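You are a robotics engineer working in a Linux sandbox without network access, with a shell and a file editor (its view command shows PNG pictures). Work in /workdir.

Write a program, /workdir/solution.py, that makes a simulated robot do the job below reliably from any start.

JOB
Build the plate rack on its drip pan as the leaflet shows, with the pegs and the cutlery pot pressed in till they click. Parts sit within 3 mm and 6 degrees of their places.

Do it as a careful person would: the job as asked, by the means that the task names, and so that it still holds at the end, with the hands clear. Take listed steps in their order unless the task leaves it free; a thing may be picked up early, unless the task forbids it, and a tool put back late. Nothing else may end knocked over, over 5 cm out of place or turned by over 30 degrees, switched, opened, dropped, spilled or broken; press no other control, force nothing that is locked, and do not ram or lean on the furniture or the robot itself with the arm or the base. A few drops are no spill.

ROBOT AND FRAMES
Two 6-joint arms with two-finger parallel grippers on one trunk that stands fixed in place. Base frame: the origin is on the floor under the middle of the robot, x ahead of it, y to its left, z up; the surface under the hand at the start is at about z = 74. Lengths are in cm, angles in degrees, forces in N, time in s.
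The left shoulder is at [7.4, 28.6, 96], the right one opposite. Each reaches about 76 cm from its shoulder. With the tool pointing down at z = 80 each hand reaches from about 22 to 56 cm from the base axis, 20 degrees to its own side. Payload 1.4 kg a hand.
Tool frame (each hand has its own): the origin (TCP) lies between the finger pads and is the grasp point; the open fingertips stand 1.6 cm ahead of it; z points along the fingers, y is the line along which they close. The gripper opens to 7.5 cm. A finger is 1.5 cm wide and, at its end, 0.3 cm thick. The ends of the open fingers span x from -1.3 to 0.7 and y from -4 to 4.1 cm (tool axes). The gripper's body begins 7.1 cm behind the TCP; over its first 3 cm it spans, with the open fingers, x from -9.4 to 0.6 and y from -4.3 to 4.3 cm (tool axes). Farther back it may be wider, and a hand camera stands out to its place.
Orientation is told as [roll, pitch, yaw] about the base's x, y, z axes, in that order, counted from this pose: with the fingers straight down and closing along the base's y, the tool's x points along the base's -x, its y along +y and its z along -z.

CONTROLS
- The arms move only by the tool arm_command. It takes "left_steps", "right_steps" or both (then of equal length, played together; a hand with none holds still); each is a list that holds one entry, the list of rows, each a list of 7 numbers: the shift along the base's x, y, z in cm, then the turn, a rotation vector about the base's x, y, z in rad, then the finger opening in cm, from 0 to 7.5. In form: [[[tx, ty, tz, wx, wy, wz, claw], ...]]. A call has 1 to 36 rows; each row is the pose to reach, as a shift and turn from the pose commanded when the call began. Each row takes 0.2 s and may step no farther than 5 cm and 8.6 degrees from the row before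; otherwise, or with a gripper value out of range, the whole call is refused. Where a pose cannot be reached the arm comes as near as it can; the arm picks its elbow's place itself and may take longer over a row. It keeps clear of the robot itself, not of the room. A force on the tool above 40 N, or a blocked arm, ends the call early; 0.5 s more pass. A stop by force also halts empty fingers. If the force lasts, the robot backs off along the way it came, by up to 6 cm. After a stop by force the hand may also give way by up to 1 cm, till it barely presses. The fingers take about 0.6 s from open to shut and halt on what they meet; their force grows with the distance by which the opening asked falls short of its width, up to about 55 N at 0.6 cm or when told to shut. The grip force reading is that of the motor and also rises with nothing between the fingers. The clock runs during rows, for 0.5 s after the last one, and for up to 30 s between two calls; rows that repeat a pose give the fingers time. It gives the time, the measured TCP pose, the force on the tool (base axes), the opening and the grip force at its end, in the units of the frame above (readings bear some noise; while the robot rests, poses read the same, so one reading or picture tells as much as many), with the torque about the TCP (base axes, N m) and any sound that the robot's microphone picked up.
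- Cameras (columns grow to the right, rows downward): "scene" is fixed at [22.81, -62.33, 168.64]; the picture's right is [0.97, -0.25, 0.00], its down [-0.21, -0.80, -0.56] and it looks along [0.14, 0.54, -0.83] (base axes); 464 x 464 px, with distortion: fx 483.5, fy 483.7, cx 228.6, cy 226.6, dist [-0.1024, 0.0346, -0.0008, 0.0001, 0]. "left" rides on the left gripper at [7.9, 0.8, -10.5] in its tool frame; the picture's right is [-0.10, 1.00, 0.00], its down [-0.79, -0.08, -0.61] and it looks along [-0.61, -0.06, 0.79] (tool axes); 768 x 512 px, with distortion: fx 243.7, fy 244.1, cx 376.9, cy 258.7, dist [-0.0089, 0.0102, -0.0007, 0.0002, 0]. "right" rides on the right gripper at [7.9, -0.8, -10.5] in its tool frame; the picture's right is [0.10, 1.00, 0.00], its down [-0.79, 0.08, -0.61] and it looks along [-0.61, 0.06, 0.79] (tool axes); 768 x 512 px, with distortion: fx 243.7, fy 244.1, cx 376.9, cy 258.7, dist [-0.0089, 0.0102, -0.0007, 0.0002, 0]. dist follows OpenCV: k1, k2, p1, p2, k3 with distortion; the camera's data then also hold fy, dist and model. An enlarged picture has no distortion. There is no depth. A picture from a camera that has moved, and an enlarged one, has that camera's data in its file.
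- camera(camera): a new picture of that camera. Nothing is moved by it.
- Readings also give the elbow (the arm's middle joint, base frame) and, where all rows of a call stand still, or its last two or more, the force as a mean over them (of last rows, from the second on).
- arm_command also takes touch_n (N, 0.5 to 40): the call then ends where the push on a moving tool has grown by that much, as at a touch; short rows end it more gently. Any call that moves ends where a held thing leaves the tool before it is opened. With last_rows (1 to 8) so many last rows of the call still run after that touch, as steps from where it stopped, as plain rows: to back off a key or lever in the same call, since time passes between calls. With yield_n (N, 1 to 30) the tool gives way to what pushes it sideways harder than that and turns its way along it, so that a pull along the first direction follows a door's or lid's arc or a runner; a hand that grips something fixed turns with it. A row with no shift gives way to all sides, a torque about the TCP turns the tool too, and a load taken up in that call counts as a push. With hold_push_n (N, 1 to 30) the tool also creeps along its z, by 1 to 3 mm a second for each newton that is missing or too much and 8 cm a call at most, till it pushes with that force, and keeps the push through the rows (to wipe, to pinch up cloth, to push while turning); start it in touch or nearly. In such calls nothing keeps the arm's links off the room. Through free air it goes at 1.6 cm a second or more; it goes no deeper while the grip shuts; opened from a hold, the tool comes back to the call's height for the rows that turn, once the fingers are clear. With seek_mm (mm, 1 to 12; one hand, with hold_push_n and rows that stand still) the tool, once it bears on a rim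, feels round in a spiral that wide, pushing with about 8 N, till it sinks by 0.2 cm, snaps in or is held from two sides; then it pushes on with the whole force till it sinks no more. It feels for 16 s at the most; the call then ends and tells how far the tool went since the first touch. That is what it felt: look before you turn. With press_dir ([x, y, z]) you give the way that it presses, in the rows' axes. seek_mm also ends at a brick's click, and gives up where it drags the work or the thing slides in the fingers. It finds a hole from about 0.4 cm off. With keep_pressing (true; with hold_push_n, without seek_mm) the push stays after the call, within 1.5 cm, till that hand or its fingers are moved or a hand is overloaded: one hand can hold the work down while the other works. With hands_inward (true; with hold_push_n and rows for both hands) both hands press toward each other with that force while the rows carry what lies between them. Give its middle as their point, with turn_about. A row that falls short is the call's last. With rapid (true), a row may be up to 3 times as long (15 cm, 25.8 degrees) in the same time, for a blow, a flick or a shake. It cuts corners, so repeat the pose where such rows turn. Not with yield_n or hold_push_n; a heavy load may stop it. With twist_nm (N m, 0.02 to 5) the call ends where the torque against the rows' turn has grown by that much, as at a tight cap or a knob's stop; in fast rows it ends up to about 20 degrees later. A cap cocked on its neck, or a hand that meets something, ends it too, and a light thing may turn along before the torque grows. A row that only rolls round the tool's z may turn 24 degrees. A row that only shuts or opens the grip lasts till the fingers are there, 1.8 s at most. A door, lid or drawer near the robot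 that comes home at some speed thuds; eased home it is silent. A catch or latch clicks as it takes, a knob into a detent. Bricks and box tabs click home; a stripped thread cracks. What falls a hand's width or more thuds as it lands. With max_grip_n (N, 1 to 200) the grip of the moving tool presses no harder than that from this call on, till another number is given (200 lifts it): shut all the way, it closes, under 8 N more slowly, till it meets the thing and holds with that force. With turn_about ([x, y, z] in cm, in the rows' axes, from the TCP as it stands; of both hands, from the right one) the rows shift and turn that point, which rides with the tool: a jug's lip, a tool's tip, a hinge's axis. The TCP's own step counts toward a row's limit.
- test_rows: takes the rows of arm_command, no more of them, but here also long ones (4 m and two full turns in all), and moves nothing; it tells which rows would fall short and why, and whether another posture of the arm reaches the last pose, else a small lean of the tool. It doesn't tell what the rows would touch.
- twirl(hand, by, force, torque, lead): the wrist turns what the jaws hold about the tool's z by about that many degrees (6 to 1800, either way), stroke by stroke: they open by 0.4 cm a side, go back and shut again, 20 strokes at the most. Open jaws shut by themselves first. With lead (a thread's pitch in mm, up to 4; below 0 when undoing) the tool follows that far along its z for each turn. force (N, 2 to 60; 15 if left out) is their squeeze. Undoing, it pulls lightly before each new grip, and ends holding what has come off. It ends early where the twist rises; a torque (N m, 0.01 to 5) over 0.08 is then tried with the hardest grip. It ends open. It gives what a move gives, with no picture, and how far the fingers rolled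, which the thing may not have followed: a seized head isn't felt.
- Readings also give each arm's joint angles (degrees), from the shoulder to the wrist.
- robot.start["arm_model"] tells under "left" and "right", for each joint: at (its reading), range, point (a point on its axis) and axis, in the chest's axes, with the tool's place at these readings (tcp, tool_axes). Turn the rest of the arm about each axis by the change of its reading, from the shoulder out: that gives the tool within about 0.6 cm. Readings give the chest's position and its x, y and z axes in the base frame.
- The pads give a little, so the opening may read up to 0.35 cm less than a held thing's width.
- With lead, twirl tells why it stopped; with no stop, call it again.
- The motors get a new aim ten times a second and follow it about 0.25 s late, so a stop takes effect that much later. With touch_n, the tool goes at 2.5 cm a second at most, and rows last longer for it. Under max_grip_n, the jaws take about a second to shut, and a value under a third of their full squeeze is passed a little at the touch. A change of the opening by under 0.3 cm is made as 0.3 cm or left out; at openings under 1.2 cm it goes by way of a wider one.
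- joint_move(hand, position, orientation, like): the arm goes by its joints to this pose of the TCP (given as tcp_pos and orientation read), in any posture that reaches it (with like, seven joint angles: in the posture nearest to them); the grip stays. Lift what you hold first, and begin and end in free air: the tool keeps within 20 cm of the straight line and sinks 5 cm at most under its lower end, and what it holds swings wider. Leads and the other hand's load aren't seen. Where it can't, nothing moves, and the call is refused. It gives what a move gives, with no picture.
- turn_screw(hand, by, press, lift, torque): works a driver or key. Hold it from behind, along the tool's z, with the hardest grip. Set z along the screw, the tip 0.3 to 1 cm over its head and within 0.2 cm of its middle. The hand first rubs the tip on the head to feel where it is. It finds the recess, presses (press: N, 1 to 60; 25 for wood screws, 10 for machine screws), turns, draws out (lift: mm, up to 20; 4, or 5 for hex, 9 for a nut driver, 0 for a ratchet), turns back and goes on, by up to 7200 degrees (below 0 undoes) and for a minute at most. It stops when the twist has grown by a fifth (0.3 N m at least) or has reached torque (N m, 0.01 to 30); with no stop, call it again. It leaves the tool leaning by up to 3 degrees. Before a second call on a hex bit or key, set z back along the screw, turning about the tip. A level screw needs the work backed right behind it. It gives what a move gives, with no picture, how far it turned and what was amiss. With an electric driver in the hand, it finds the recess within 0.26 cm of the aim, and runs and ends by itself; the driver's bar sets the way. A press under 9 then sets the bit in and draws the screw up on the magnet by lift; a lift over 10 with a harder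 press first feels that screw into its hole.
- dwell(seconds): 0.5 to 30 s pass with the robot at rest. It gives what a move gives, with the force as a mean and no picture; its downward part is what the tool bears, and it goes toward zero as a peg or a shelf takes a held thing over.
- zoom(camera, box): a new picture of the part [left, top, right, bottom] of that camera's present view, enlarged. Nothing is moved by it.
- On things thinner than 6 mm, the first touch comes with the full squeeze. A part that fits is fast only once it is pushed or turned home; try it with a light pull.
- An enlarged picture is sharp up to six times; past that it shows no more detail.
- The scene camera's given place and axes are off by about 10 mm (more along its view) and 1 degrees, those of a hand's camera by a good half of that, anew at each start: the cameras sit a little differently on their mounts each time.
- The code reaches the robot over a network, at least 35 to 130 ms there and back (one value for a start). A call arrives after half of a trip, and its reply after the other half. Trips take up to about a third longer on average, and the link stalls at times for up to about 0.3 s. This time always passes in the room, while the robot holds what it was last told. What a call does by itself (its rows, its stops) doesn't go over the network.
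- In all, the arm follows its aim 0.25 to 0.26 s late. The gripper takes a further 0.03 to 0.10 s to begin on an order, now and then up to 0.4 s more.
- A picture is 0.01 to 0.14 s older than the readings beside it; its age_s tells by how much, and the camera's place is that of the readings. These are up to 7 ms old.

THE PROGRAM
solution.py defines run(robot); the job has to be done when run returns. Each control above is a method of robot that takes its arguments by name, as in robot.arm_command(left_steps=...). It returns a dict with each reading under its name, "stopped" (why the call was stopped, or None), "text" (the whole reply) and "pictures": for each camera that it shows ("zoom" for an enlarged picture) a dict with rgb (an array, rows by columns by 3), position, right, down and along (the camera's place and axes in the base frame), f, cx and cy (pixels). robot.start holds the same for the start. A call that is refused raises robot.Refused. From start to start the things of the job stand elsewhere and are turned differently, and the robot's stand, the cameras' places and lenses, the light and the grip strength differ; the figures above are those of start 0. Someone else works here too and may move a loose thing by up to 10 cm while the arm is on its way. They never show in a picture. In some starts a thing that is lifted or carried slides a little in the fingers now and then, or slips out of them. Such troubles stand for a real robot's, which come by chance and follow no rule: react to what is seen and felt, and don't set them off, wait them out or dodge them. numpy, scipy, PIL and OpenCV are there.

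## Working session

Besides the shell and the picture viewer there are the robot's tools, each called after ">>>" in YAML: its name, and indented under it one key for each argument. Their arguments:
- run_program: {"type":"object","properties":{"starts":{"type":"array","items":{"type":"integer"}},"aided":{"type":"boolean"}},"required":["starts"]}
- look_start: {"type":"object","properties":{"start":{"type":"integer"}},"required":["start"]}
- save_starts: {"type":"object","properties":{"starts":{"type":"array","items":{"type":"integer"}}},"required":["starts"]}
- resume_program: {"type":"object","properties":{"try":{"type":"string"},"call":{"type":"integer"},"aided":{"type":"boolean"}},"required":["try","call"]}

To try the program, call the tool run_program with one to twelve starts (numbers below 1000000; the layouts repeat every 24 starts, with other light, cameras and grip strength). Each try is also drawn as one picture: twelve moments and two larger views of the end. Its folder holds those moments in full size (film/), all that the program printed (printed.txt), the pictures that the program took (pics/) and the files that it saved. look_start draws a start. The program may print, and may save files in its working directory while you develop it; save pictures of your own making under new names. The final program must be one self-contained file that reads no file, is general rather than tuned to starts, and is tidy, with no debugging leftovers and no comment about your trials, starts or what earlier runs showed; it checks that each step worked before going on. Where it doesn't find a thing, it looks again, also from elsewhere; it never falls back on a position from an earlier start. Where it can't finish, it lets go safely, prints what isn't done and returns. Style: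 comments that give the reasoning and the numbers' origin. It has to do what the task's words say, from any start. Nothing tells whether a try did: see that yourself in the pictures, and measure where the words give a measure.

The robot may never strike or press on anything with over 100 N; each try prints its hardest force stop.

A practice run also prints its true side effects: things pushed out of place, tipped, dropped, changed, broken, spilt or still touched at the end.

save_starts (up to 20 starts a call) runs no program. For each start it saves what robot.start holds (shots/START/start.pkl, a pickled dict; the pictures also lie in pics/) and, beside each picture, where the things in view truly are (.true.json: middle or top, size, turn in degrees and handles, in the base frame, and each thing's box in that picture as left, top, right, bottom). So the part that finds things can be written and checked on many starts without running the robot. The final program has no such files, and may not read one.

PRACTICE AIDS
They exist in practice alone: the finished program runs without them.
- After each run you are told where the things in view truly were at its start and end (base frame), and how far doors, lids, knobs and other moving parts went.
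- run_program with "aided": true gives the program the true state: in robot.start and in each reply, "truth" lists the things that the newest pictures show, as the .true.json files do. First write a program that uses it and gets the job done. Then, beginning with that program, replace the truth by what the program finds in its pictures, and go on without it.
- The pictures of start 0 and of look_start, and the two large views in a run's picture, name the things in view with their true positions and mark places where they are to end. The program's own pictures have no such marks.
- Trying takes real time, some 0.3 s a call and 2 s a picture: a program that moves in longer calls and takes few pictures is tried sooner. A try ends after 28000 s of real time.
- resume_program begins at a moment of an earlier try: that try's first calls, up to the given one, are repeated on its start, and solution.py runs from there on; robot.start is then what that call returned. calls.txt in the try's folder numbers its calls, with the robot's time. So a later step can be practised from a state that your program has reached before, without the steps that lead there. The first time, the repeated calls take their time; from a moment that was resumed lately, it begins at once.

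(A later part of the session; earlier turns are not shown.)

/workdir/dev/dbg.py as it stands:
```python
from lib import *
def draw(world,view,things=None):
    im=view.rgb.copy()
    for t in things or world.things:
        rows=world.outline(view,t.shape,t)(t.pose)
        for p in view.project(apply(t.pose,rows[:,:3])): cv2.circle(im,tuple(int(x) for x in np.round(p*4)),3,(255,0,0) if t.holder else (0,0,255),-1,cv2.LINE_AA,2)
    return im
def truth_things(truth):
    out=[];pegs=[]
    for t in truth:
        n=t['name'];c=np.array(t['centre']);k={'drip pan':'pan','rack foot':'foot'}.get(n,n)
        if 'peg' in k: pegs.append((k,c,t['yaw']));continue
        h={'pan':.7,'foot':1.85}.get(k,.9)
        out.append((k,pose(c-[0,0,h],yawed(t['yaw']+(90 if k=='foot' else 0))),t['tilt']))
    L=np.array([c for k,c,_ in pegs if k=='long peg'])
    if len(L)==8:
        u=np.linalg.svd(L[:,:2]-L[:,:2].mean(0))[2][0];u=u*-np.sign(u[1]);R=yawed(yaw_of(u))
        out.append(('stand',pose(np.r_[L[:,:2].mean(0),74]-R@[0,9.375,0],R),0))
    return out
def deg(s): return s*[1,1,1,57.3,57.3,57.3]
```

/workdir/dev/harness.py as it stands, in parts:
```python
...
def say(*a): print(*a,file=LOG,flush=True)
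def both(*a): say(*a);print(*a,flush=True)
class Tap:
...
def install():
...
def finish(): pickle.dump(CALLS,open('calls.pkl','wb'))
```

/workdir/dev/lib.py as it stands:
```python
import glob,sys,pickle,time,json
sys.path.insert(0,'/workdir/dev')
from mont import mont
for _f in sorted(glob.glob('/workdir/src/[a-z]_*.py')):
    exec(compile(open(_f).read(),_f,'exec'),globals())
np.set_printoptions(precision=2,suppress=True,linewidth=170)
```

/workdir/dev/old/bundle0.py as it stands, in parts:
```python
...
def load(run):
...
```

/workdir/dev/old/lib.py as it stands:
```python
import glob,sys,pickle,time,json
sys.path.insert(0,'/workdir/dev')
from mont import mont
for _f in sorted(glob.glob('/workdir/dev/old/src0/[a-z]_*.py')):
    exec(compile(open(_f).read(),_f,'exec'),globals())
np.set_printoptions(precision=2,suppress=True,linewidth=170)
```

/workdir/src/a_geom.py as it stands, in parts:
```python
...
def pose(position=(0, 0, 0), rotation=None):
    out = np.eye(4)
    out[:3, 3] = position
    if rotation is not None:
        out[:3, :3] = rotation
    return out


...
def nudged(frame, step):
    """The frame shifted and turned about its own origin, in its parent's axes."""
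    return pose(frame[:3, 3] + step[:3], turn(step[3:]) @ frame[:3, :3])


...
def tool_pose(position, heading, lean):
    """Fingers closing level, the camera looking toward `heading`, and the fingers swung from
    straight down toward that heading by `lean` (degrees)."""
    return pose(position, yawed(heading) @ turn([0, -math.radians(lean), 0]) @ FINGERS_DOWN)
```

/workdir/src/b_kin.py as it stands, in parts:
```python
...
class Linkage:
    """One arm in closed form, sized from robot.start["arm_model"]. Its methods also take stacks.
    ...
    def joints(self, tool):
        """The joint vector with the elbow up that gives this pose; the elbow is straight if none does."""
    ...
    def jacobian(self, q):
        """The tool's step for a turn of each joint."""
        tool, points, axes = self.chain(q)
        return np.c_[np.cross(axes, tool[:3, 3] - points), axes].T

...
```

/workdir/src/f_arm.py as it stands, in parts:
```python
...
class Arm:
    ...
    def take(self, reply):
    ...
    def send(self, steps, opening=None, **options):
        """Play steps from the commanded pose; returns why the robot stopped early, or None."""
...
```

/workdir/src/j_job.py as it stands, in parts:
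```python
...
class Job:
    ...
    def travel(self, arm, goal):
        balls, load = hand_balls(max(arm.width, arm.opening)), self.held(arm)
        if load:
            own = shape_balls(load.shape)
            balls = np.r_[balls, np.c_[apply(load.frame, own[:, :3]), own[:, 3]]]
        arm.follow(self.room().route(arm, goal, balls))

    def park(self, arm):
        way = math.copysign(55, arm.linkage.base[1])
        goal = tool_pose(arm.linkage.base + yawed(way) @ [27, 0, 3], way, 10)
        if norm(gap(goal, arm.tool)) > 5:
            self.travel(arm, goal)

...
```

```bash
cd /workdir; cat > dev/calls.py <<'E'
from dbg import *
ST=pickle.load(open('/workdir/shots/1/start.pkl','rb'))
LK={s:Linkage(ST['arm_model'][s],np.array([0,0,96.])) for s in('left','right')}
def rp(r,s): return pose(r[s+'_tcp_pos'],Rotation.from_euler('xyz',r[s+'_orientation'],degrees=True).as_matrix()@FINGERS_DOWN)
def trace(run,start):
    C=pickle.load(open(run+'/calls.pkl','rb'));aim={s:rp(start,s) for s in LK};out=[]
    for n,(name,k,r) in enumerate(C,1):
        if name!='arm_command': continue
        s='left' if 'left_steps' in k else 'right';rows=k[s+'_steps'][0];aim[s]=nudged(aim[s],np.array(rows[-1][:6]))
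        if r['stopped']: aim[s]=rp(r,s)
        q=LK[s].joints(rp(r,s));F=np.r_[r.get(s+'_mean force') or r[s+'_ft_force'],np.array(r[s+'_torque'])*100]
        out.append(dict(n=n,s=s,q=q,qc=LK[s].joints(aim[s]),F=F,tau=LK[s].jacobian(q).T@F/100,rows=len(rows),r=r))
    return out
E
cat > tmp/t.py <<'E'
import sys;sys.path.insert(0,'dev')
from calls import *
T=trace('runs/010_start1',ST)
for d in T:
    if 29<=d['n']<=49 or 320<=d['n']<=333 or 392<=d['n']<=400 and d['n']%2: print(d['n'],d['rows'],'q',np.degrees(d['q']),'lag',np.degrees(d['q']-d['qc']),'tau',d['tau'])
E
python tmp/t.py | sed 's/  */ /g'
```

```text
29 4 q [-43.11 47.27 84.28 42.21 7.08 -44.18] lag [-0.06 -0.28 0.22 -0.09 -0.03 0.41] tau [-0.28 -0.17 -0.24 -0.13 -0.15 -0.04]
31 1 q [-43.12 47.79 84.24 41.96 7.02 -44.31] lag [-0.18 -0.26 0.37 -0.12 0.2 0.26] tau [-0.39 -0.01 0.48 0.47 -0.16 0.06]
32 1 q [-42.89 47.87 83.92 42.07 6.74 -44.37] lag [-0.07 -0.16 0.2 -0.05 0.15 0.06] tau [-0.44 0.78 1.54 1.03 -0.12 0.14]
33 1 q [-42.93 47.69 84.44 41.79 6.81 -44.32] lag [ 0.01 -0.24 0.53 -0.26 0.16 -0.09] tau [-0.34 0.32 -0.32 -0.45 -0.14 -0.09]
34 1 q [-43.07 47.95 83.53 42.28 6.79 -44.14] lag [-0.05 -0.06 -0.04 0.01 0.14 -0.06] tau [-0.1 0.57 1.32 0.93 -0.04 0.13]
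35 1 q [-43. 47.91 83.98 42.15 6.79 -44.1 ] lag [-0.03 0.07 -0.16 0.14 0.12 0.02] tau [0.01 0.26 0.77 0.61 0.02 0.11]
37 1 q [-43.01 47.87 83.97 42.2 6.79 -44.11] lag [-0.02 0.18 -0.29 0.34 0.18 0.03] tau [ 0.23 0.34 -0.14 -0.31 0.11 -0.01]
38 1 q [-42.92 47.53 84.68 41.47 6.71 -44.08] lag [ 0.08 -0.04 0.29 -0.2 0.15 0.08] tau [-0.23 0.75 1.43 0.94 -0.04 0.14]
39 1 q [-42.97 47.63 84.11 41.73 6.64 -44.1 ] lag [ 0.14 -0.18 0.31 -0.48 0.04 0.12] tau [0.09 0.6 1.02 0.63 0.07 0.13]
40 1 q [-43. 48.05 83.64 42.35 6.65 -44.1 ] lag [ 0.17 0.11 -0.15 -0.16 -0.07 0.17] tau [-0.21 0.75 0.91 0.48 -0.08 -0.02]
41 1 q [-43.08 48.02 83.9 42.19 6.72 -44.09] lag [ 0.12 0.36 -0.35 -0.01 -0.12 0.23] tau [-0.4 0.36 -0.23 -0.36 -0.09 -0.04]
42 1 q [-43.08 47.98 83.94 42.18 6.72 -44.09] lag [ 0.07 0.58 -0.51 0.12 -0.17 0.31] tau [ 0. 0.09 -0.61 -0.6 0.06 -0.02]
44 1 q [-43.09 47.67 84.12 42.18 6.71 -44.08] lag [ 0.03 0.57 -0.49 0.33 -0.13 0.31] tau [ 0.25 0.88 0.18 -0.3 0.11 -0.03]
45 1 q [-43.06 47.69 84.14 42.09 6.66 -44.24] lag [ 0.02 0.58 -0.45 0.44 -0.15 0.17] tau [-0.11 0.33 -0.28 -0.4 -0.07 -0.12]
46 1 q [-43.05 47.69 84.1 42.12 6.66 -44.23] lag [ 0.02 0.58 -0.45 0.58 -0.17 0.04] tau [ 0.05 0.14 -0.51 -0.53 0.02 -0.07]
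47 1 q [-43.08 47.23 84.93 41.2 6.67 -44.3 ] lag [-0. 0.13 0.37 -0.21 -0.19 -0.14] tau [-0.4 0.34 -0.41 -0.54 -0.15 -0.07]
48 1 q [-43.15 47.69 83.76 41.81 7. -44.16] lag [-0.1 0.12 0.03 -0.4 0.11 -0.18] tau [ 0.07 0.7 1.54 1.05 -0.02 0.15]
49 1 q [-43.02 47.69 83.81 42.46 6.86 -44.12] lag [-0.08 0.11 -0.28 0.05 0.26 -0.16] tau [-0.37 0.06 0.68 0.59 -0.14 0.03]
320 3 q [-15.15 10.07 119.38 16.77 -2.16 0.54] lag [ 0.06 -0.1 -0.28 0.55 -0.16 0.3 ] tau [ 0.15 -0.27 -0.19 0.01 0.04 -0.02]
321 3 q [-15.18 10.51 119.69 16.12 -2.14 0.51] lag [ 0.03 0.03 -0.36 0.6 -0.14 0.27] tau [ 0.01 -0.31 -0.31 -0.09 0.02 0.02]
322 3 q [-15.12 10.64 119.82 15.86 -2.12 0.48] lag [ 0.09 -0.15 -0.63 1.04 -0.12 0.24] tau [-0.01 -1.74 -1. 0.03 -0.01 -0.02]
323 3 q [-15.16 10.87 120.31 15.03 -2.16 0.53] lag [ 0.06 -0.23 -0.51 0.91 -0.15 0.29] tau [ 0.09 -1.95 -1.14 0.02 0.01 0. ]
324 3 q [-15.06 11.04 120.98 13.89 -2.16 0.53] lag [ 0.16 -0.39 -0.22 0.47 -0.16 0.29] tau [-0.16 -2.41 -1.49 -0.06 -0.13 -0.03]
325 3 q [-15.17 11.29 121.22 12.7 -2.16 0.51] lag [ 0.04 -0.47 -0.35 -0.02 -0.16 0.27] tau [ 0.06 -3.03 -2.01 -0.25 0.01 -0. ]
326 3 q [-14.97 11.73 121.29 11.41 -2.23 0.6 ] lag [ 0.25 -0.38 -0.64 -0.61 -0.22 0.36] tau [-0.07 -3.49 -2.5 -0.44 -0.07 -0.01]
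327 3 q [-14.92 11.97 121.55 10.1 -2.31 0.55] lag [ 0.3 -0.48 -0.73 -1.22 -0.3 0.31] tau [-0.22 -4.13 -2.83 -0.48 -0.14 -0.08]
328 3 q [-15.13 12.03 122.06 8.63 -2.24 0.45] lag [ 0.08 -0.78 -0.57 -1.99 -0.24 0.21] tau [-0.03 -4.52 -3.18 -0.62 -0.04 -0.01]
329 3 q [-15.02 12.32 122.45 6.85 -2.26 0.46] lag [ 0.2 -0.86 -0.51 -3.07 -0.26 0.22] tau [-0.22 -5.21 -3.75 -0.9 -0.15 -0.03]
330 3 q [-15.17 12.66 122.53 5.83 -2.4 0.49] lag [ 0.05 -0.89 -0.76 -3.38 -0.4 0.25] tau [-0.18 -5.52 -3.81 -0.87 -0.08 0.02]
331 3 q [-15.11 12.76 123.09 4.28 -2.44 0.53] lag [ 0.11 -1.17 -0.53 -4.23 -0.44 0.29] tau [-0.15 -5.84 -4.17 -1.09 -0.08 0.02]
332 3 q [-15.11 13.32 123.07 2.93 -2.38 0.45] lag [ 0.1 -1. -0.86 -4.88 -0.38 0.21] tau [-0.29 -6.19 -4.46 -1.21 -0.19 -0.1 ]
333 3 q [-15.09 13.79 123.23 1.5 -2.41 0.46] lag [ 0.13 -0.93 -1. -5.6 -0.4 0.22] tau [-0.12 -6.37 -4.49 -1.27 -0.16 -0.09]
393 3 q [48.66 48.16 63.21 28.58 5.82 -6.53] lag [-0.02 -0.52 -1.06 -0.8 0.14 0.11] tau [ 0.07 -5.27 -3.27 -0.82 0.11 0.04]
395 3 q [48.72 47.91 64.74 25.48 5.81 -6.45] lag [ 0.04 -1.05 -0.4 -2.75 0.14 0.19] tau [-0.06 -6.44 -4.17 -1.24 0.05 0.01]
397 3 q [48.72 48.05 65.45 23.22 5.94 -6.38] lag [ 0.04 -1.22 -0.51 -3.87 0.26 0.26] tau [ 0.19 -7.04 -4.19 -1.06 0.12 0.04]
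399 3 q [48.78 48.35 66.09 20.57 6. -6.37] lag [ 0.1 -1.27 -0.64 -5.4 0.32 0.27] tau [ 0.02 -7.13 -4.55 -1.42 0.11 0.01]
```

```bash
cd /workdir; cat > tmp/t.py <<'E'
import sys;sys.path.insert(0,'dev')
from calls import *
C=pickle.load(open('runs/010_start1/calls.pkl','rb'));prev=None
for n,(name,k,r) in enumerate(C,1):
    if name!='arm_command' or 'left_steps' not in k: continue
    if 30<n<49 or 278<n<299: print(n,round(r['t']-prev['t'],2),'cmd',deg(np.array(k['left_steps'][0][-1][:6])),'got',deg(gap(rp(r,'left'),rp(prev,'left'))),r['left_ft_force'])
    prev=r
print(C[31][2]['text']);print(C[324][2]['text'])
E
python tmp/t.py | sed 's/  */ /g'
```

```text
31 1.3 cmd [ 0.04 -0.03 -0.28 -0.15 0.26 0.06] got [-0.04 0. -0.36 0.09 0.2 0.12] [-1.8, 0.6, 0.9]
32 0.8 cmd [ 0.08 -0.03 0.07 -0.23 0.06 -0.06] got [ 0.16 -0.03 0.07 -0.3 0.09 0.25] [-3.7, 2.3, 0.0]
33 0.8 cmd [-0.09 0. 0. 0.08 -0.02 -0.31] got [-0.12 0.1 -0.07 0.1 0. -0.08] [0.8, -1.9, -1.6]
34 0.9 cmd [ 0.02 -0.1 0.07 -0. -0.02 -0.22] got [ 0.13 -0.26 0.16 -0.1 -0.1 -0.32] [-2.9, 2.6, 0.3]
35 0.9 cmd [-0.11 0.17 -0.1 0.11 0.09 0.09] got [-0.12 0.19 -0.14 0.19 0.2 0.03] [-1.6, 1.7, 0.5]
37 1.0 cmd [ 0.01 -0.05 0.07 -0.17 -0.1 -0. ] got [-0.01 -0.01 0.03 0. 0. 0. ] [1.2, -0.4, -1.4]
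38 1.1 cmd [ 0.01 -0.04 0.03 -0.16 -0.1 0. ] got [ 0.01 0.06 -0.03 -0.29 -0.21 0.05] [-3.1, 2.4, -0.1]
39 0.8 cmd [-0. -0.1 0.06 0.15 0.12 -0.04] got [ 0.12 -0.19 0.15 -0.19 -0.11 -0.03] [-1.7, 2.1, -0.3]
40 0.8 cmd [-0.13 0.1 -0.09 0.36 0.23 -0. ] got [-0.09 0.05 -0.12 0.38 0.41 -0.04] [-1.8, 0.9, -0.9]
41 0.8 cmd [-0.04 0.05 0.02 -0.01 -0.18 0.04] got [-0.09 0.03 -0.08 0.1 0. -0.08] [0.6, -1.8, -1.5]
42 0.9 cmd [ 0.05 0.02 0.1 -0.1 -0.18 0.13] got [-0.01 0.01 0.01 0. 0. 0. ] [1.9, -1.7, -1.3]
44 1.1 cmd [ 0.07 -0.06 0.16 -0.28 -0.24 0.02] got [-0.01 0. 0.16 -0.1 -0.1 -0.02] [1.1, -0.3, -2.7]
45 0.9 cmd [ 0.08 -0.05 -0. -0.17 -0.13 0.05] got [ 0.02 -0.02 -0.02 -0.1 -0. 0.18] [1.0, -1.5, -1.5]
46 0.8 cmd [ 0.06 -0.03 0.01 -0.06 -0.12 -0.12] got [0.01 0. 0.01 0. 0. 0. ] [1.7, -1.5, -1.3]
47 0.8 cmd [ 0.05 -0.02 -0. -0.04 -0.11 -0.11] got [ 0. -0.03 0.01 -0.38 -0.41 0.04] [1.0, -2.2, -1.8]
48 0.8 cmd [ 0.04 0.02 -0.02 0.36 0.31 -0.14] got [ 0.27 -0.18 0.11 0.21 -0.29 -0.17] [-3.1, 3.3, 0.2]
279 1.2 cmd [-0.13 0.04 -0.3 0.12 0.31 -0.1 ] got [-0.13 0.07 -0.32 0.08 -0.02 -0.24] [-1.1, -0.4, -1.1]
280 0.8 cmd [ 0.01 -0.04 0.03 0.04 0.32 0.13] got [ 0.06 -0.09 -0.08 0.13 0.48 0.1 ] [-2.5, 0.4, 0.3]
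281 0.9 cmd [-0.05 0.05 0.11 -0.09 -0.17 0.01] got [ 0.02 -0.01 0.08 0. 0. -0.1 ] [-1.7, -0.1, -0.6]
282 0.8 cmd [-0.07 0.05 0.03 -0.09 -0.18 0.11] got [-0.17 0.09 -0.01 -0.05 -0.19 0.1 ] [2.0, -2.1, 0.2]
283 0.8 cmd [ 0.1 -0.04 0.05 -0.04 0.01 -0. ] got [ 0.05 -0.02 0.02 0. 0. 0. ] [-1.4, -0.3, 0.5]
284 0.9 cmd [ 0.06 -0.03 0.03 -0.04 0. -0.01] got [ 0.18 -0.04 0.17 -0.08 -0.29 -0. ] [-1.8, 0.7, -0.4]
286 1.1 cmd [-0.12 0.02 -0.16 0.05 0.3 0.02] got [ 0.01 0.02 -0.01 -0.21 0.16 -0.07] [-0.3, 0.1, 0.6]
287 0.9 cmd [-0.13 -0.01 -0.15 0.26 0.13 0.08] got [-0.24 -0.06 -0.3 0.29 0.44 -0.09] [-0.6, -0.2, 0.7]
288 0.8 cmd [ 0.11 0.05 0.15 -0.03 -0.32 0.16] got [ 0.05 0.04 0.05 -0.11 -0.07 0.05] [-1.5, 0.1, -1.4]
289 0.8 cmd [ 0.06 0.01 0.11 0.08 -0.25 0.11] got [-0.01 0.05 0.13 -0.13 -0.17 0.24] [2.8, 0.1, -1.4]
290 0.8 cmd [ 0.07 -0.05 -0.02 0.21 -0.08 -0.14] got [-0.03 -0.13 -0.02 0.32 -0.09 -0.18] [-0.9, 0.3, 1.2]
291 0.9 cmd [ 0.11 0.08 0. -0.11 0. 0.03] got [ 0.12 0.03 0.1 -0.11 -0.07 0.04] [-1.0, 0.3, -0.6]
293 1.1 cmd [-0.02 0.04 -0.11 0.04 -0.01 -0.04] got [ 0. 0.04 -0.03 0.08 -0.02 0.06] [0.0, 1.2, 1.2]
294 0.9 cmd [-0.02 -0. -0.08 -0.04 0.01 -0.1 ] got [-0.03 0.08 -0.05 -0.05 0.12 0.04] [-0.1, -0.2, 1.2]
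295 0.8 cmd [ 0.01 -0.09 -0.03 0.01 -0.11 -0.15] got [ 0.02 -0.01 -0.1 0. 0. 0. ] [-0.6, -0.4, 0.9]
296 0.8 cmd [-0. -0.08 0.07 0.01 -0.11 -0.15] got [ 0.03 -0.04 0.01 -0.11 -0.07 -0.26] [-0.6, 0.0, 0.4]
297 0.8 cmd [-0.03 -0.04 0.06 0.11 -0.04 0.1 ] got [ 0.13 -0.14 0.18 0.27 -0.28 -0.08] [-2.4, 0.8, -0.4]
298 0.8 cmd [-0.16 0.1 -0.12 -0.15 0.24 0.18] got [-0.18 0.07 -0.15 -0.03 0.22 -0.06] [2.3, 0.3, -0.4]
t: 50.4
left_tcp_pos: [36.98, -0.29, 77.38]
left_orientation: [0.5, -9.1, 1.8]
left_ft_force: [-3.7, 2.3, 0.0]
left_torque: [0.01, -0.03, -0.03]
left_grip_width: 2.33
left_gripper_force: 54.5
left_joint angles: [42.9, 47.8, 0.0, 84.1, 41.9, 96.7, 44.3]
left_elbow: [21.79, 15.3, 113.71]
right_tcp_pos: [21.62, -52.57, 99.23]
right_orientation: [1.1, -10.2, -52.2]
right_ft_force: [0.5, -0.2, -0.5]
right_torque: [0.0, 0.03, -0.01]
right_grip_width: 7.5
right_gripper_force: 0.2
right_joint angles: [-55.7, 0.8, 0.0, 100.1, 69.0, 88.3, -3.5]
right_elbow: [7.29, -31.89, 122.41]
left joints allow a turn about the tool's z of: [170.0, -70.0]
chest position: [-0.0, -0.01, 96.0]
chest axes: [[1.0, 0.0, 0.0], [0.0, 1.0, 0.0], [0.0, 0.0, 1.0]]
t: 323.1
left_tcp_pos: [43.84, 19.13, 87.51]
left_orientation: [-1.8, -34.8, -15.8]
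left_ft_force: [-2.0, -0.4, 8.3]
left_mean force: [-1.99, 0.7, 9.14]
left_torque: [0.09, 0.19, 0.01]
left_grip_width: 1.14
left_gripper_force: 54.0
left_joint angles: [15.2, 11.3, 0.0, 121.3, 12.6, 87.9, -0.5]
left_elbow: [12.9, 28.09, 121.89]
right_tcp_pos: [21.64, -52.53, 99.21]
right_orientation: [1.2, -10.1, -52.0]
right_ft_force: [0.1, -0.1, 0.3]
right_mean force: [-0.06, 0.31, 0.08]
right_torque: [0.03, 0.04, 0.03]
right_grip_width: 7.5
right_gripper_force: 0.1
right_joint angles: [-55.7, 0.8, 0.0, 100.1, 69.1, 88.2, -3.6]
right_elbow: [7.3, -31.99, 122.42]
left joints allow a turn about the tool's z of: [120.0, -120.0]
chest position: [-0.01, -0.01, 96.0]
chest axes: [[1.0, 0.0, 0.0002], [0.0, 1.0, 0.0], [-0.0002, 0.0, 1.0]]
```

```bash
cd /workdir; cp solution.py dev/exp_build1.py; cat > solution.py <<'E'
import sys; sys.path.insert(0,'/workdir/dev')
from harness import *
def run(robot):
    install();robot=Tap(robot)
    try: main(robot)
    except Exception: both(traceback.format_exc()[-900:])
    finish()
def main(robot):
    job=Job(robot);w=job.world;L,R=job.arms;job.park(R)
    p=[T for k,T,_ in truth_things(robot.start['truth']) if k=='pan'][0][:3,3]
    rng=np.random.default_rng(0)
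    L.opening=0;job.travel(L,tool_pose([*p[:2],86],-25,30))
    def show(tag,r0,extra=''):
        out=[gap(L.read,r0)[:3]]
        for i in range(3): L.take(robot.dwell(seconds=0.5));out.append(gap(L.read,r0)[:3])
        say(tag,*out,L.force.round(1))
    for size in(.08,.2):
        for rows in(1,4):
            for k in range(6):
                d=np.zeros(6);d[k//2]=size*(1-2*(k%2));r0=L.read;L.send([d]*rows);show(f'rows{rows} {d[:3]}',r0)
    for lean in(10,40):
        job.travel(L,tool_pose([*p[:2],79],-25,lean))
        for i in range(30):
            L.send([[0,0,-.25,0,0,0]]*3)
            if L.force[2]>5: break
        r0=L.read;show('touch',r0)
        Jq=L.linkage.jacobian(L.q)
        for d in([0,0,-.5,0,0,0],[0,0,-.4,0,0,0]): L.send([d]*3);show(f'press {d[:3]}',r0)
        for j,a in((0,.6),(1,.4),(2,.6),(3,3),(4,3),(5,6)):
            for s in(1,-2,1):
                L.send([Jq[:,j]*np.radians(a*s)]*3);say('joint',j,a*s,L.force.round(1))
        L.send([[0,0,.9,0,0,0]]*3);show('unload',r0);L.send([[0,0,2,0,0,0]]*3);show('free',r0);show('free',r0)
E
```

```text
(no output)
```

>>> run_program:
  starts: [1]
  aided: true

```text
start 1: the program ran to its end; ended at 163 s after 140 calls; force stops 0; side effects: drip pan is still touched; picture: runs/011_start1/film.png
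truly, at the start (base frame, cm): drip pan middle [36.7, 11.6, 74.7], turned -90.0 degrees; rack foot middle [38.1, 32.8, 76.6], turned -89.0 degrees; rack foot middle [38.0, 38.0, 76.6], turned -89.0 degrees; plain rail middle [41.8, 43.5, 75.7], turned 1.0 degrees; plain rail middle [41.7, 49.1, 75.7], turned 1.0 degrees; green rail middle [43.5, 59.8, 75.4], turned 16.0 degrees; long peg middle [53.5, -10.2, 80.7], turned -89.0 degrees; long peg middle [53.6, -16.2, 80.7], turned -89.0 degrees; long peg middle [53.8, -22.2, 80.7], turned -89.0 degrees; long peg middle [53.9, -28.2, 80.7], turned -89.0 degrees; long peg middle [47.3, -10.4, 80.7], turned -89.0 degrees; long peg middle [47.5, -16.4, 80.7], turned -89.0 degrees; long peg middle [47.6, -22.4, 80.7], turned -89.0 degrees; long peg middle [47.7, -28.4, 80.7], turned -89.0 degrees; short peg middle [41.0, -10.5, 78.7], turned -89.0 degrees; short peg middle [41.2, -16.5, 78.7], turned -89.0 degrees
truly, at the end (base frame, cm): drip pan middle [36.7, 11.6, 74.7], turned -90.0 degrees; rack foot middle [38.1, 32.8, 76.6], turned -89.0 degrees; rack foot middle [38.0, 38.0, 76.6], turned -89.0 degrees; plain rail middle [41.8, 43.5, 75.7], turned 1.0 degrees; plain rail middle [41.7, 49.1, 75.7], turned 1.0 degrees; green rail middle [43.5, 59.8, 75.4], turned 16.0 degrees; long peg middle [53.5, -10.2, 80.7], turned -89.0 degrees; long peg middle [53.8, -22.2, 80.7], turned -89.0 degrees; long peg middle [53.9, -28.2, 80.7], turned -89.0 degrees; long peg middle [47.3, -10.4, 80.7], turned -89.0 degrees; long peg middle [47.5, -16.4, 80.7], turned -89.0 degrees; long peg middle [47.6, -22.4, 80.7], turned -89.0 degrees; long peg middle [47.7, -28.4, 80.7], turned -89.0 degrees; short peg middle [41.0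, -10.5, 78.7], turned -89.0 degrees; short peg middle [41.2, -16.5, 78.7], turned -89.0 degrees; short peg middle [41.3, -22.5, 78.7], turned -89.0 degrees
Traceback (most recent call last):
  File "solution.py", line 5, in run
    try: main(robot)
         ~~~~^^^^^^^
  File "solution.py", line 31, in main
    L.send([Jq[:,j]*np.radians(a*s)]*3);say('joint',j,a*s,L.force.round(1))
    ~~~~~~^^^^^^^^^^^^^^^^^^^^^^^^^^^^^
  File "/workdir/src/f_arm.py", line 100, in send
    reply = self.robot.arm_command(**{self.side + "_steps": [rows]}, **options)
  File "/workdir/dev/harness.py", line 10, in call
    out=getattr(s.r,name)(**k);s.n+=1;s.truth=out.get('truth') or s.truth;s.t=out.get('t',s.t)
Refused: row 1 steps farther than a row can; nothing moved
```

```bash
cd /workdir; sed 's/  */ /g' runs/011_start1/log.txt | head -28; cat > tmp/t.py <<'E'
import sys;sys.path.insert(0,'dev')
from calls import *
T=trace('runs/011_start1',ST)
for d in T:
    if d['n']>=104: print(d['n'],'lag',np.degrees(d['q']-d['qc']),'tau',d['tau'],d['F'][:3].round(1))
E
python tmp/t.py | sed 's/  */ /g'
```

```text
rows1 [0.08 0. 0. ] [0.03 0.07 0.01] [0.03 0.07 0.01] [0.04 0.07 0.02] [0.04 0.07 0.02] [ 0.2 -0.7 -0.4]
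rows1 [-0.08 0. 0. ] [-0.03 -0.07 0. ] [-0.03 -0.07 0.01] [-0.03 -0.07 0.01] [-0.02 -0.07 0.02] [ 0.5 -0. -0.9]
rows1 [0. 0.08 0. ] [-0.05 0.05 -0.07] [-0.07 0.05 -0.06] [-0.07 0.06 -0.06] [-0.07 0.06 -0.06] [ 1.4 -0.8 0.1]
rows1 [ 0. -0.08 0. ] [ 0.04 -0.02 0.04] [ 0.04 -0.02 0.04] [ 0.05 -0.01 0.05] [ 0.05 -0.01 0.05] [ 0.5 -0.2 -1. ]
rows1 [0. 0. 0.08] [0.03 0.02 0.11] [0.06 0.03 0.12] [0.06 0.02 0.13] [0.07 0.02 0.14] [-0.2 -0.1 -1.4]
rows1 [ 0. 0. -0.08] [ 0. 0. -0.01] [ 0.01 0. -0.01] [0.01 0. 0. ] [0.01 0.01 0.01] [-0.5 0.3 -0. ]
rows4 [0.08 0. 0. ] [0. 0. 0.] [ 0. -0.01 0.01] [ 0.01 -0.01 0.01] [ 0.01 -0.01 0.01] [-0.5 -0. 0.1]
rows4 [-0.08 0. 0. ] [-0.07 -0.03 -0.04] [-0.07 -0.03 -0.05] [-0.07 -0.03 -0.05] [-0.08 -0.02 -0.05] [ 1.8 -1. -0.4]
rows4 [0. 0.08 0. ] [0. 0. 0.] [0. 0. 0.] [-0.01 0. 0. ] [-0.01 0. 0. ] [ 1.2 -0.9 -0.6]
rows4 [ 0. -0.08 0. ] [0. 0.01 0. ] [0. 0.01 0. ] [-0.01 0.01 0. ] [-0.01 0.01 0. ] [ 0.9 -0.6 -0.3]
rows4 [0. 0. 0.08] [ 0. -0.05 0.03] [ 0.03 -0.04 0.09] [ 0.04 -0.04 0.1 ] [ 0.05 -0.05 0.1 ] [-0.3 -0.2 -1.1]
rows4 [ 0. 0. -0.08] [0. 0. 0.01] [0.01 0. 0.02] [ 0.01 -0.01 0.02] [ 0.02 -0.01 0.03] [ 0.2 -0.2 -0.8]
rows1 [0.2 0. 0. ] [ 0.05 0.06 -0.04] [ 0.06 0.06 -0.04] [ 0.06 0.06 -0.04] [ 0.06 0.06 -0.04] [-1.1 0.2 0.4]
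rows1 [-0.2 0. 0. ] [-0.05 -0.05 0.01] [-0.06 -0.05 0.01] [-0.06 -0.05 0.01] [-0.06 -0.04 0. ] [ 1.3 -0.6 -0.1]
rows1 [0. 0.2 0. ] [0. 0.02 0. ] [-0.01 0.06 -0.01] [-0.01 0.07 -0.01] [-0.01 0.07 -0.01] [ 1.6 -1. -0.6]
rows1 [ 0. -0.2 0. ] [-0.16 -0.08 -0.05] [-0.16 -0.08 -0.05] [-0.17 -0.08 -0.05] [-0.17 -0.08 -0.05] [ 1.9 -1. -0.3]
rows1 [0. 0. 0.2] [0.04 0. 0.14] [0.05 0. 0.14] [0.06 0. 0.15] [ 0.06 -0.01 0.16] [ 0.2 0. -1.7]
rows1 [ 0. 0. -0.2] [-0.04 0.09 -0.13] [-0.04 0.09 -0.13] [-0.04 0.08 -0.13] [-0.03 0.08 -0.13] [-1.1 0.9 0.4]
rows4 [0.2 0. 0. ] [0.16 0. 0.01] [0.17 0. 0.01] [ 0.17 -0.01 0.01] [ 0.21 -0.02 0.04] [-2.6 1.4 0.4]
rows4 [-0.2 0. 0. ] [-0.14 -0.01 -0.09] [-0.15 -0.01 -0.09] [-0.15 -0.01 -0.1 ] [-0.15 0. -0.1 ] [ 1.3 -0.2 0.2]
rows4 [0. 0.2 0. ] [ 0. 0.13 -0.05] [ 0. 0.13 -0.06] [-0.01 0.13 -0.06] [-0.01 0.14 -0.06] [ 1.4 -0.9 0.1]
rows4 [ 0. -0.2 0. ] [-0.03 -0.07 0.03] [-0.03 -0.07 0.04] [-0.03 -0.07 0.04] [-0.02 -0.07 0.04] [ 0.4 -0.2 -0.6]
rows4 [0. 0. 0.2] [ 0.07 -0.05 0.05] [ 0.08 -0.06 0.06] [ 0.08 -0.06 0.07] [ 0.09 -0.07 0.08] [ 0.2 -0.4 -1.2]
rows4 [ 0. 0. -0.2] [-0.03 -0.02 -0.08] [-0.02 -0.03 -0.08] [-0.02 -0.03 -0.08] [-0.02 -0.03 -0.08] [-1.1 0.7 0.6]
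touch [0. 0. 0.] [0. 0. 0.] [0. 0. 0.] [0. 0. 0.] [-2.3 1.3 5.5]
press [0, 0, -0.5] [-0.06 0.04 -0.09] [-0.06 0.04 -0.09] [-0.06 0.04 -0.09] [-0.06 0.03 -0.09] [-2.2 1.4 16.1]
press [0, 0, -0.4] [-0.09 0.07 -0.18] [-0.09 0.07 -0.18] [-0.09 0.07 -0.18] [-0.09 0.07 -0.18] [-2.4 1.2 24.7]
joint 0 0.6 [-1.3 -0.4 25.4]
104 lag [ 0.04 -0.02 -0.32 0.46 0.2 -0.06] tau [-0.09 -0.33 -0.06 0.14 0. 0.01] [-0.4 -0. 1.3]
105 lag [ 0.05 0.22 -0.35 0.35 0.17 0.05] tau [-0.09 -0.06 0.33 0.3 0. 0. ] [-1.2 0.4 0.8]
106 lag [ 0.06 -0.04 -0.25 0.41 0.2 -0.04] tau [-0.07 -0.27 -0.01 0.15 -0.02 -0.02] [-0.4 -0. 1.2]
107 lag [ 0.07 0.15 -0.2 0.27 0.18 -0.04] tau [ 0.06 -0.09 0.51 0.46 0.04 0.03] [-1.5 1.1 1.3]
108 lag [ 0.09 -0. -0.15 0.27 0.19 -0.01] tau [-0.15 -0.34 -0.31 -0.1 -0.05 -0.02] [ 0.1 -0.6 0.8]
109 lag [ 0.02 -0.16 -0.14 0.32 0.21 -0.08] tau [-0.17 -0.5 -0.28 0.02 -0.05 -0.02] [-0.2 -0.4 1.6]
110 lag [-0.04 -0.04 -0.21 0.37 0.2 -0.04] tau [-0.06 -0.34 -0.12 0.06 -0.01 -0. ] [-0.3 -0. 1.1]
111 lag [ 0.08 -0.14 -0.15 0.41 0.19 -0.02] tau [-0.02 -0.24 -0.09 0.06 0.02 0.01] [-0.1 0. 0.9]
112 lag [ 0.02 -0.12 -0.37 0.71 0.18 0.01] tau [ 0.01 -1.13 0.36 0.78 0.04 0.01] [-2.8 1.6 5.2]
116 lag [ 0.03 -0.72 -0.55 1.68 0.15 0.02] tau [ 0.11 -4.65 -1.57 0.81 0.06 -0.03] [-2.6 1.7 15.7]
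120 lag [ 0.05 -1.19 -0.64 2.35 0.14 0.04] tau [-0.15 -7.5 -3.17 0.82 -0.06 -0.04] [-2.6 1. 24.2]
124 lag [-0.35 -1.19 -0.64 2.35 0.16 -0.06] tau [-0.39 -8.27 -4.16 0.38 -0.15 -0.01] [-1.3 -0.4 25.4]
125 lag [-0.01 -1.32 -0.5 2.2 0.85 0.08] tau [ 0.51 -8.19 -4.07 0.44 0.3 0.09] [-0.1 1.7 25.3]
126 lag [ 0.03 -1.24 -0.55 2.22 0.32 0.22] tau [-0.25 -8.34 -4.14 0.44 -0.11 -0.04] [-1.3 -0.2 25.8]
127 lag [-0.07 -1.35 -0.86 2.55 0.39 0.21] tau [ 0.04 -9.23 -4.21 0.73 0.06 0. ] [-2. 1.2 29. ]
128 lag [-0.05 -0.92 -0.51 2.16 0.33 0.24] tau [ 0.03 -6.86 -3.29 0.43 0.02 -0. ] [-1.1 0.7 21.3]
129 lag [-0.18 -1.31 -0.42 2.06 0.33 0.21] tau [ 0.03 -8.9 -4.44 0.41 0. -0. ] [-1. 0.6 27.3]
130 lag [ 0.03 -1.47 -0.29 1.49 0.33 0.22] tau [-0.19 -9.43 -4.59 0.52 -0.02 -0.02] [-1.6 0.2 29.4]
131 lag [-0.08 -1.17 -0.23 2.53 0.31 0.21] tau [ 0.01 -6. -2.07 1.02 0.01 0.03] [-3.2 2. 20.2]
132 lag [ 0.01 -1.08 -0.9 2.62 0.3 0.2 ] tau [-0.01 -7.89 -3.84 0.49 0.07 0.01] [-1.1 0.5 24.5]
133 lag [ 0.03 -1.02 -1.12 0.08 0.27 0.21] tau [-0.11 -7.26 -4.22 -0.11 -0.05 0. ] [ 0.8 -0.8 21.1]
134 lag [-0. -1.45 -0.33 4.8 0.26 0.19] tau [-0.03 -8.5 -3.45 1.06 -0.03 0.02] [-3.1 1.8 27.8]
135 lag [-0.05 -1.4 -0.29 1.91 0.14 0.24] tau [ 0.08 -8.29 -3.93 0.56 0.01 0.03] [-1.3 1.1 26. ]
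136 lag [-0.08 -1.24 -0.65 2.39 -1.97 0.1 ] tau [-0.69 -8.39 -3.97 0.59 -0.33 -0.02] [-2.4 -0.7 26.2]
137 lag [ 0.18 -1.2 -0.68 2.4 2.06 0.48] tau [ 0.95 -8.5 -4.03 0.57 0.42 0.1 ] [-0.2 3.1 26.5]
138 lag [ 0.2 -1.44 -0.28 1.89 -0.27 0.29] tau [-0.04 -7.77 -4.09 0.18 -0.05 -0.01] [-0.4 0. 23.5]
139 lag [-0.11 -1.17 -0.69 2.28 -0.5 -0.89] tau [-0.35 -7.88 -3.44 0.73 -0.17 -0.09] [-2.8 0.4 25. ]
```

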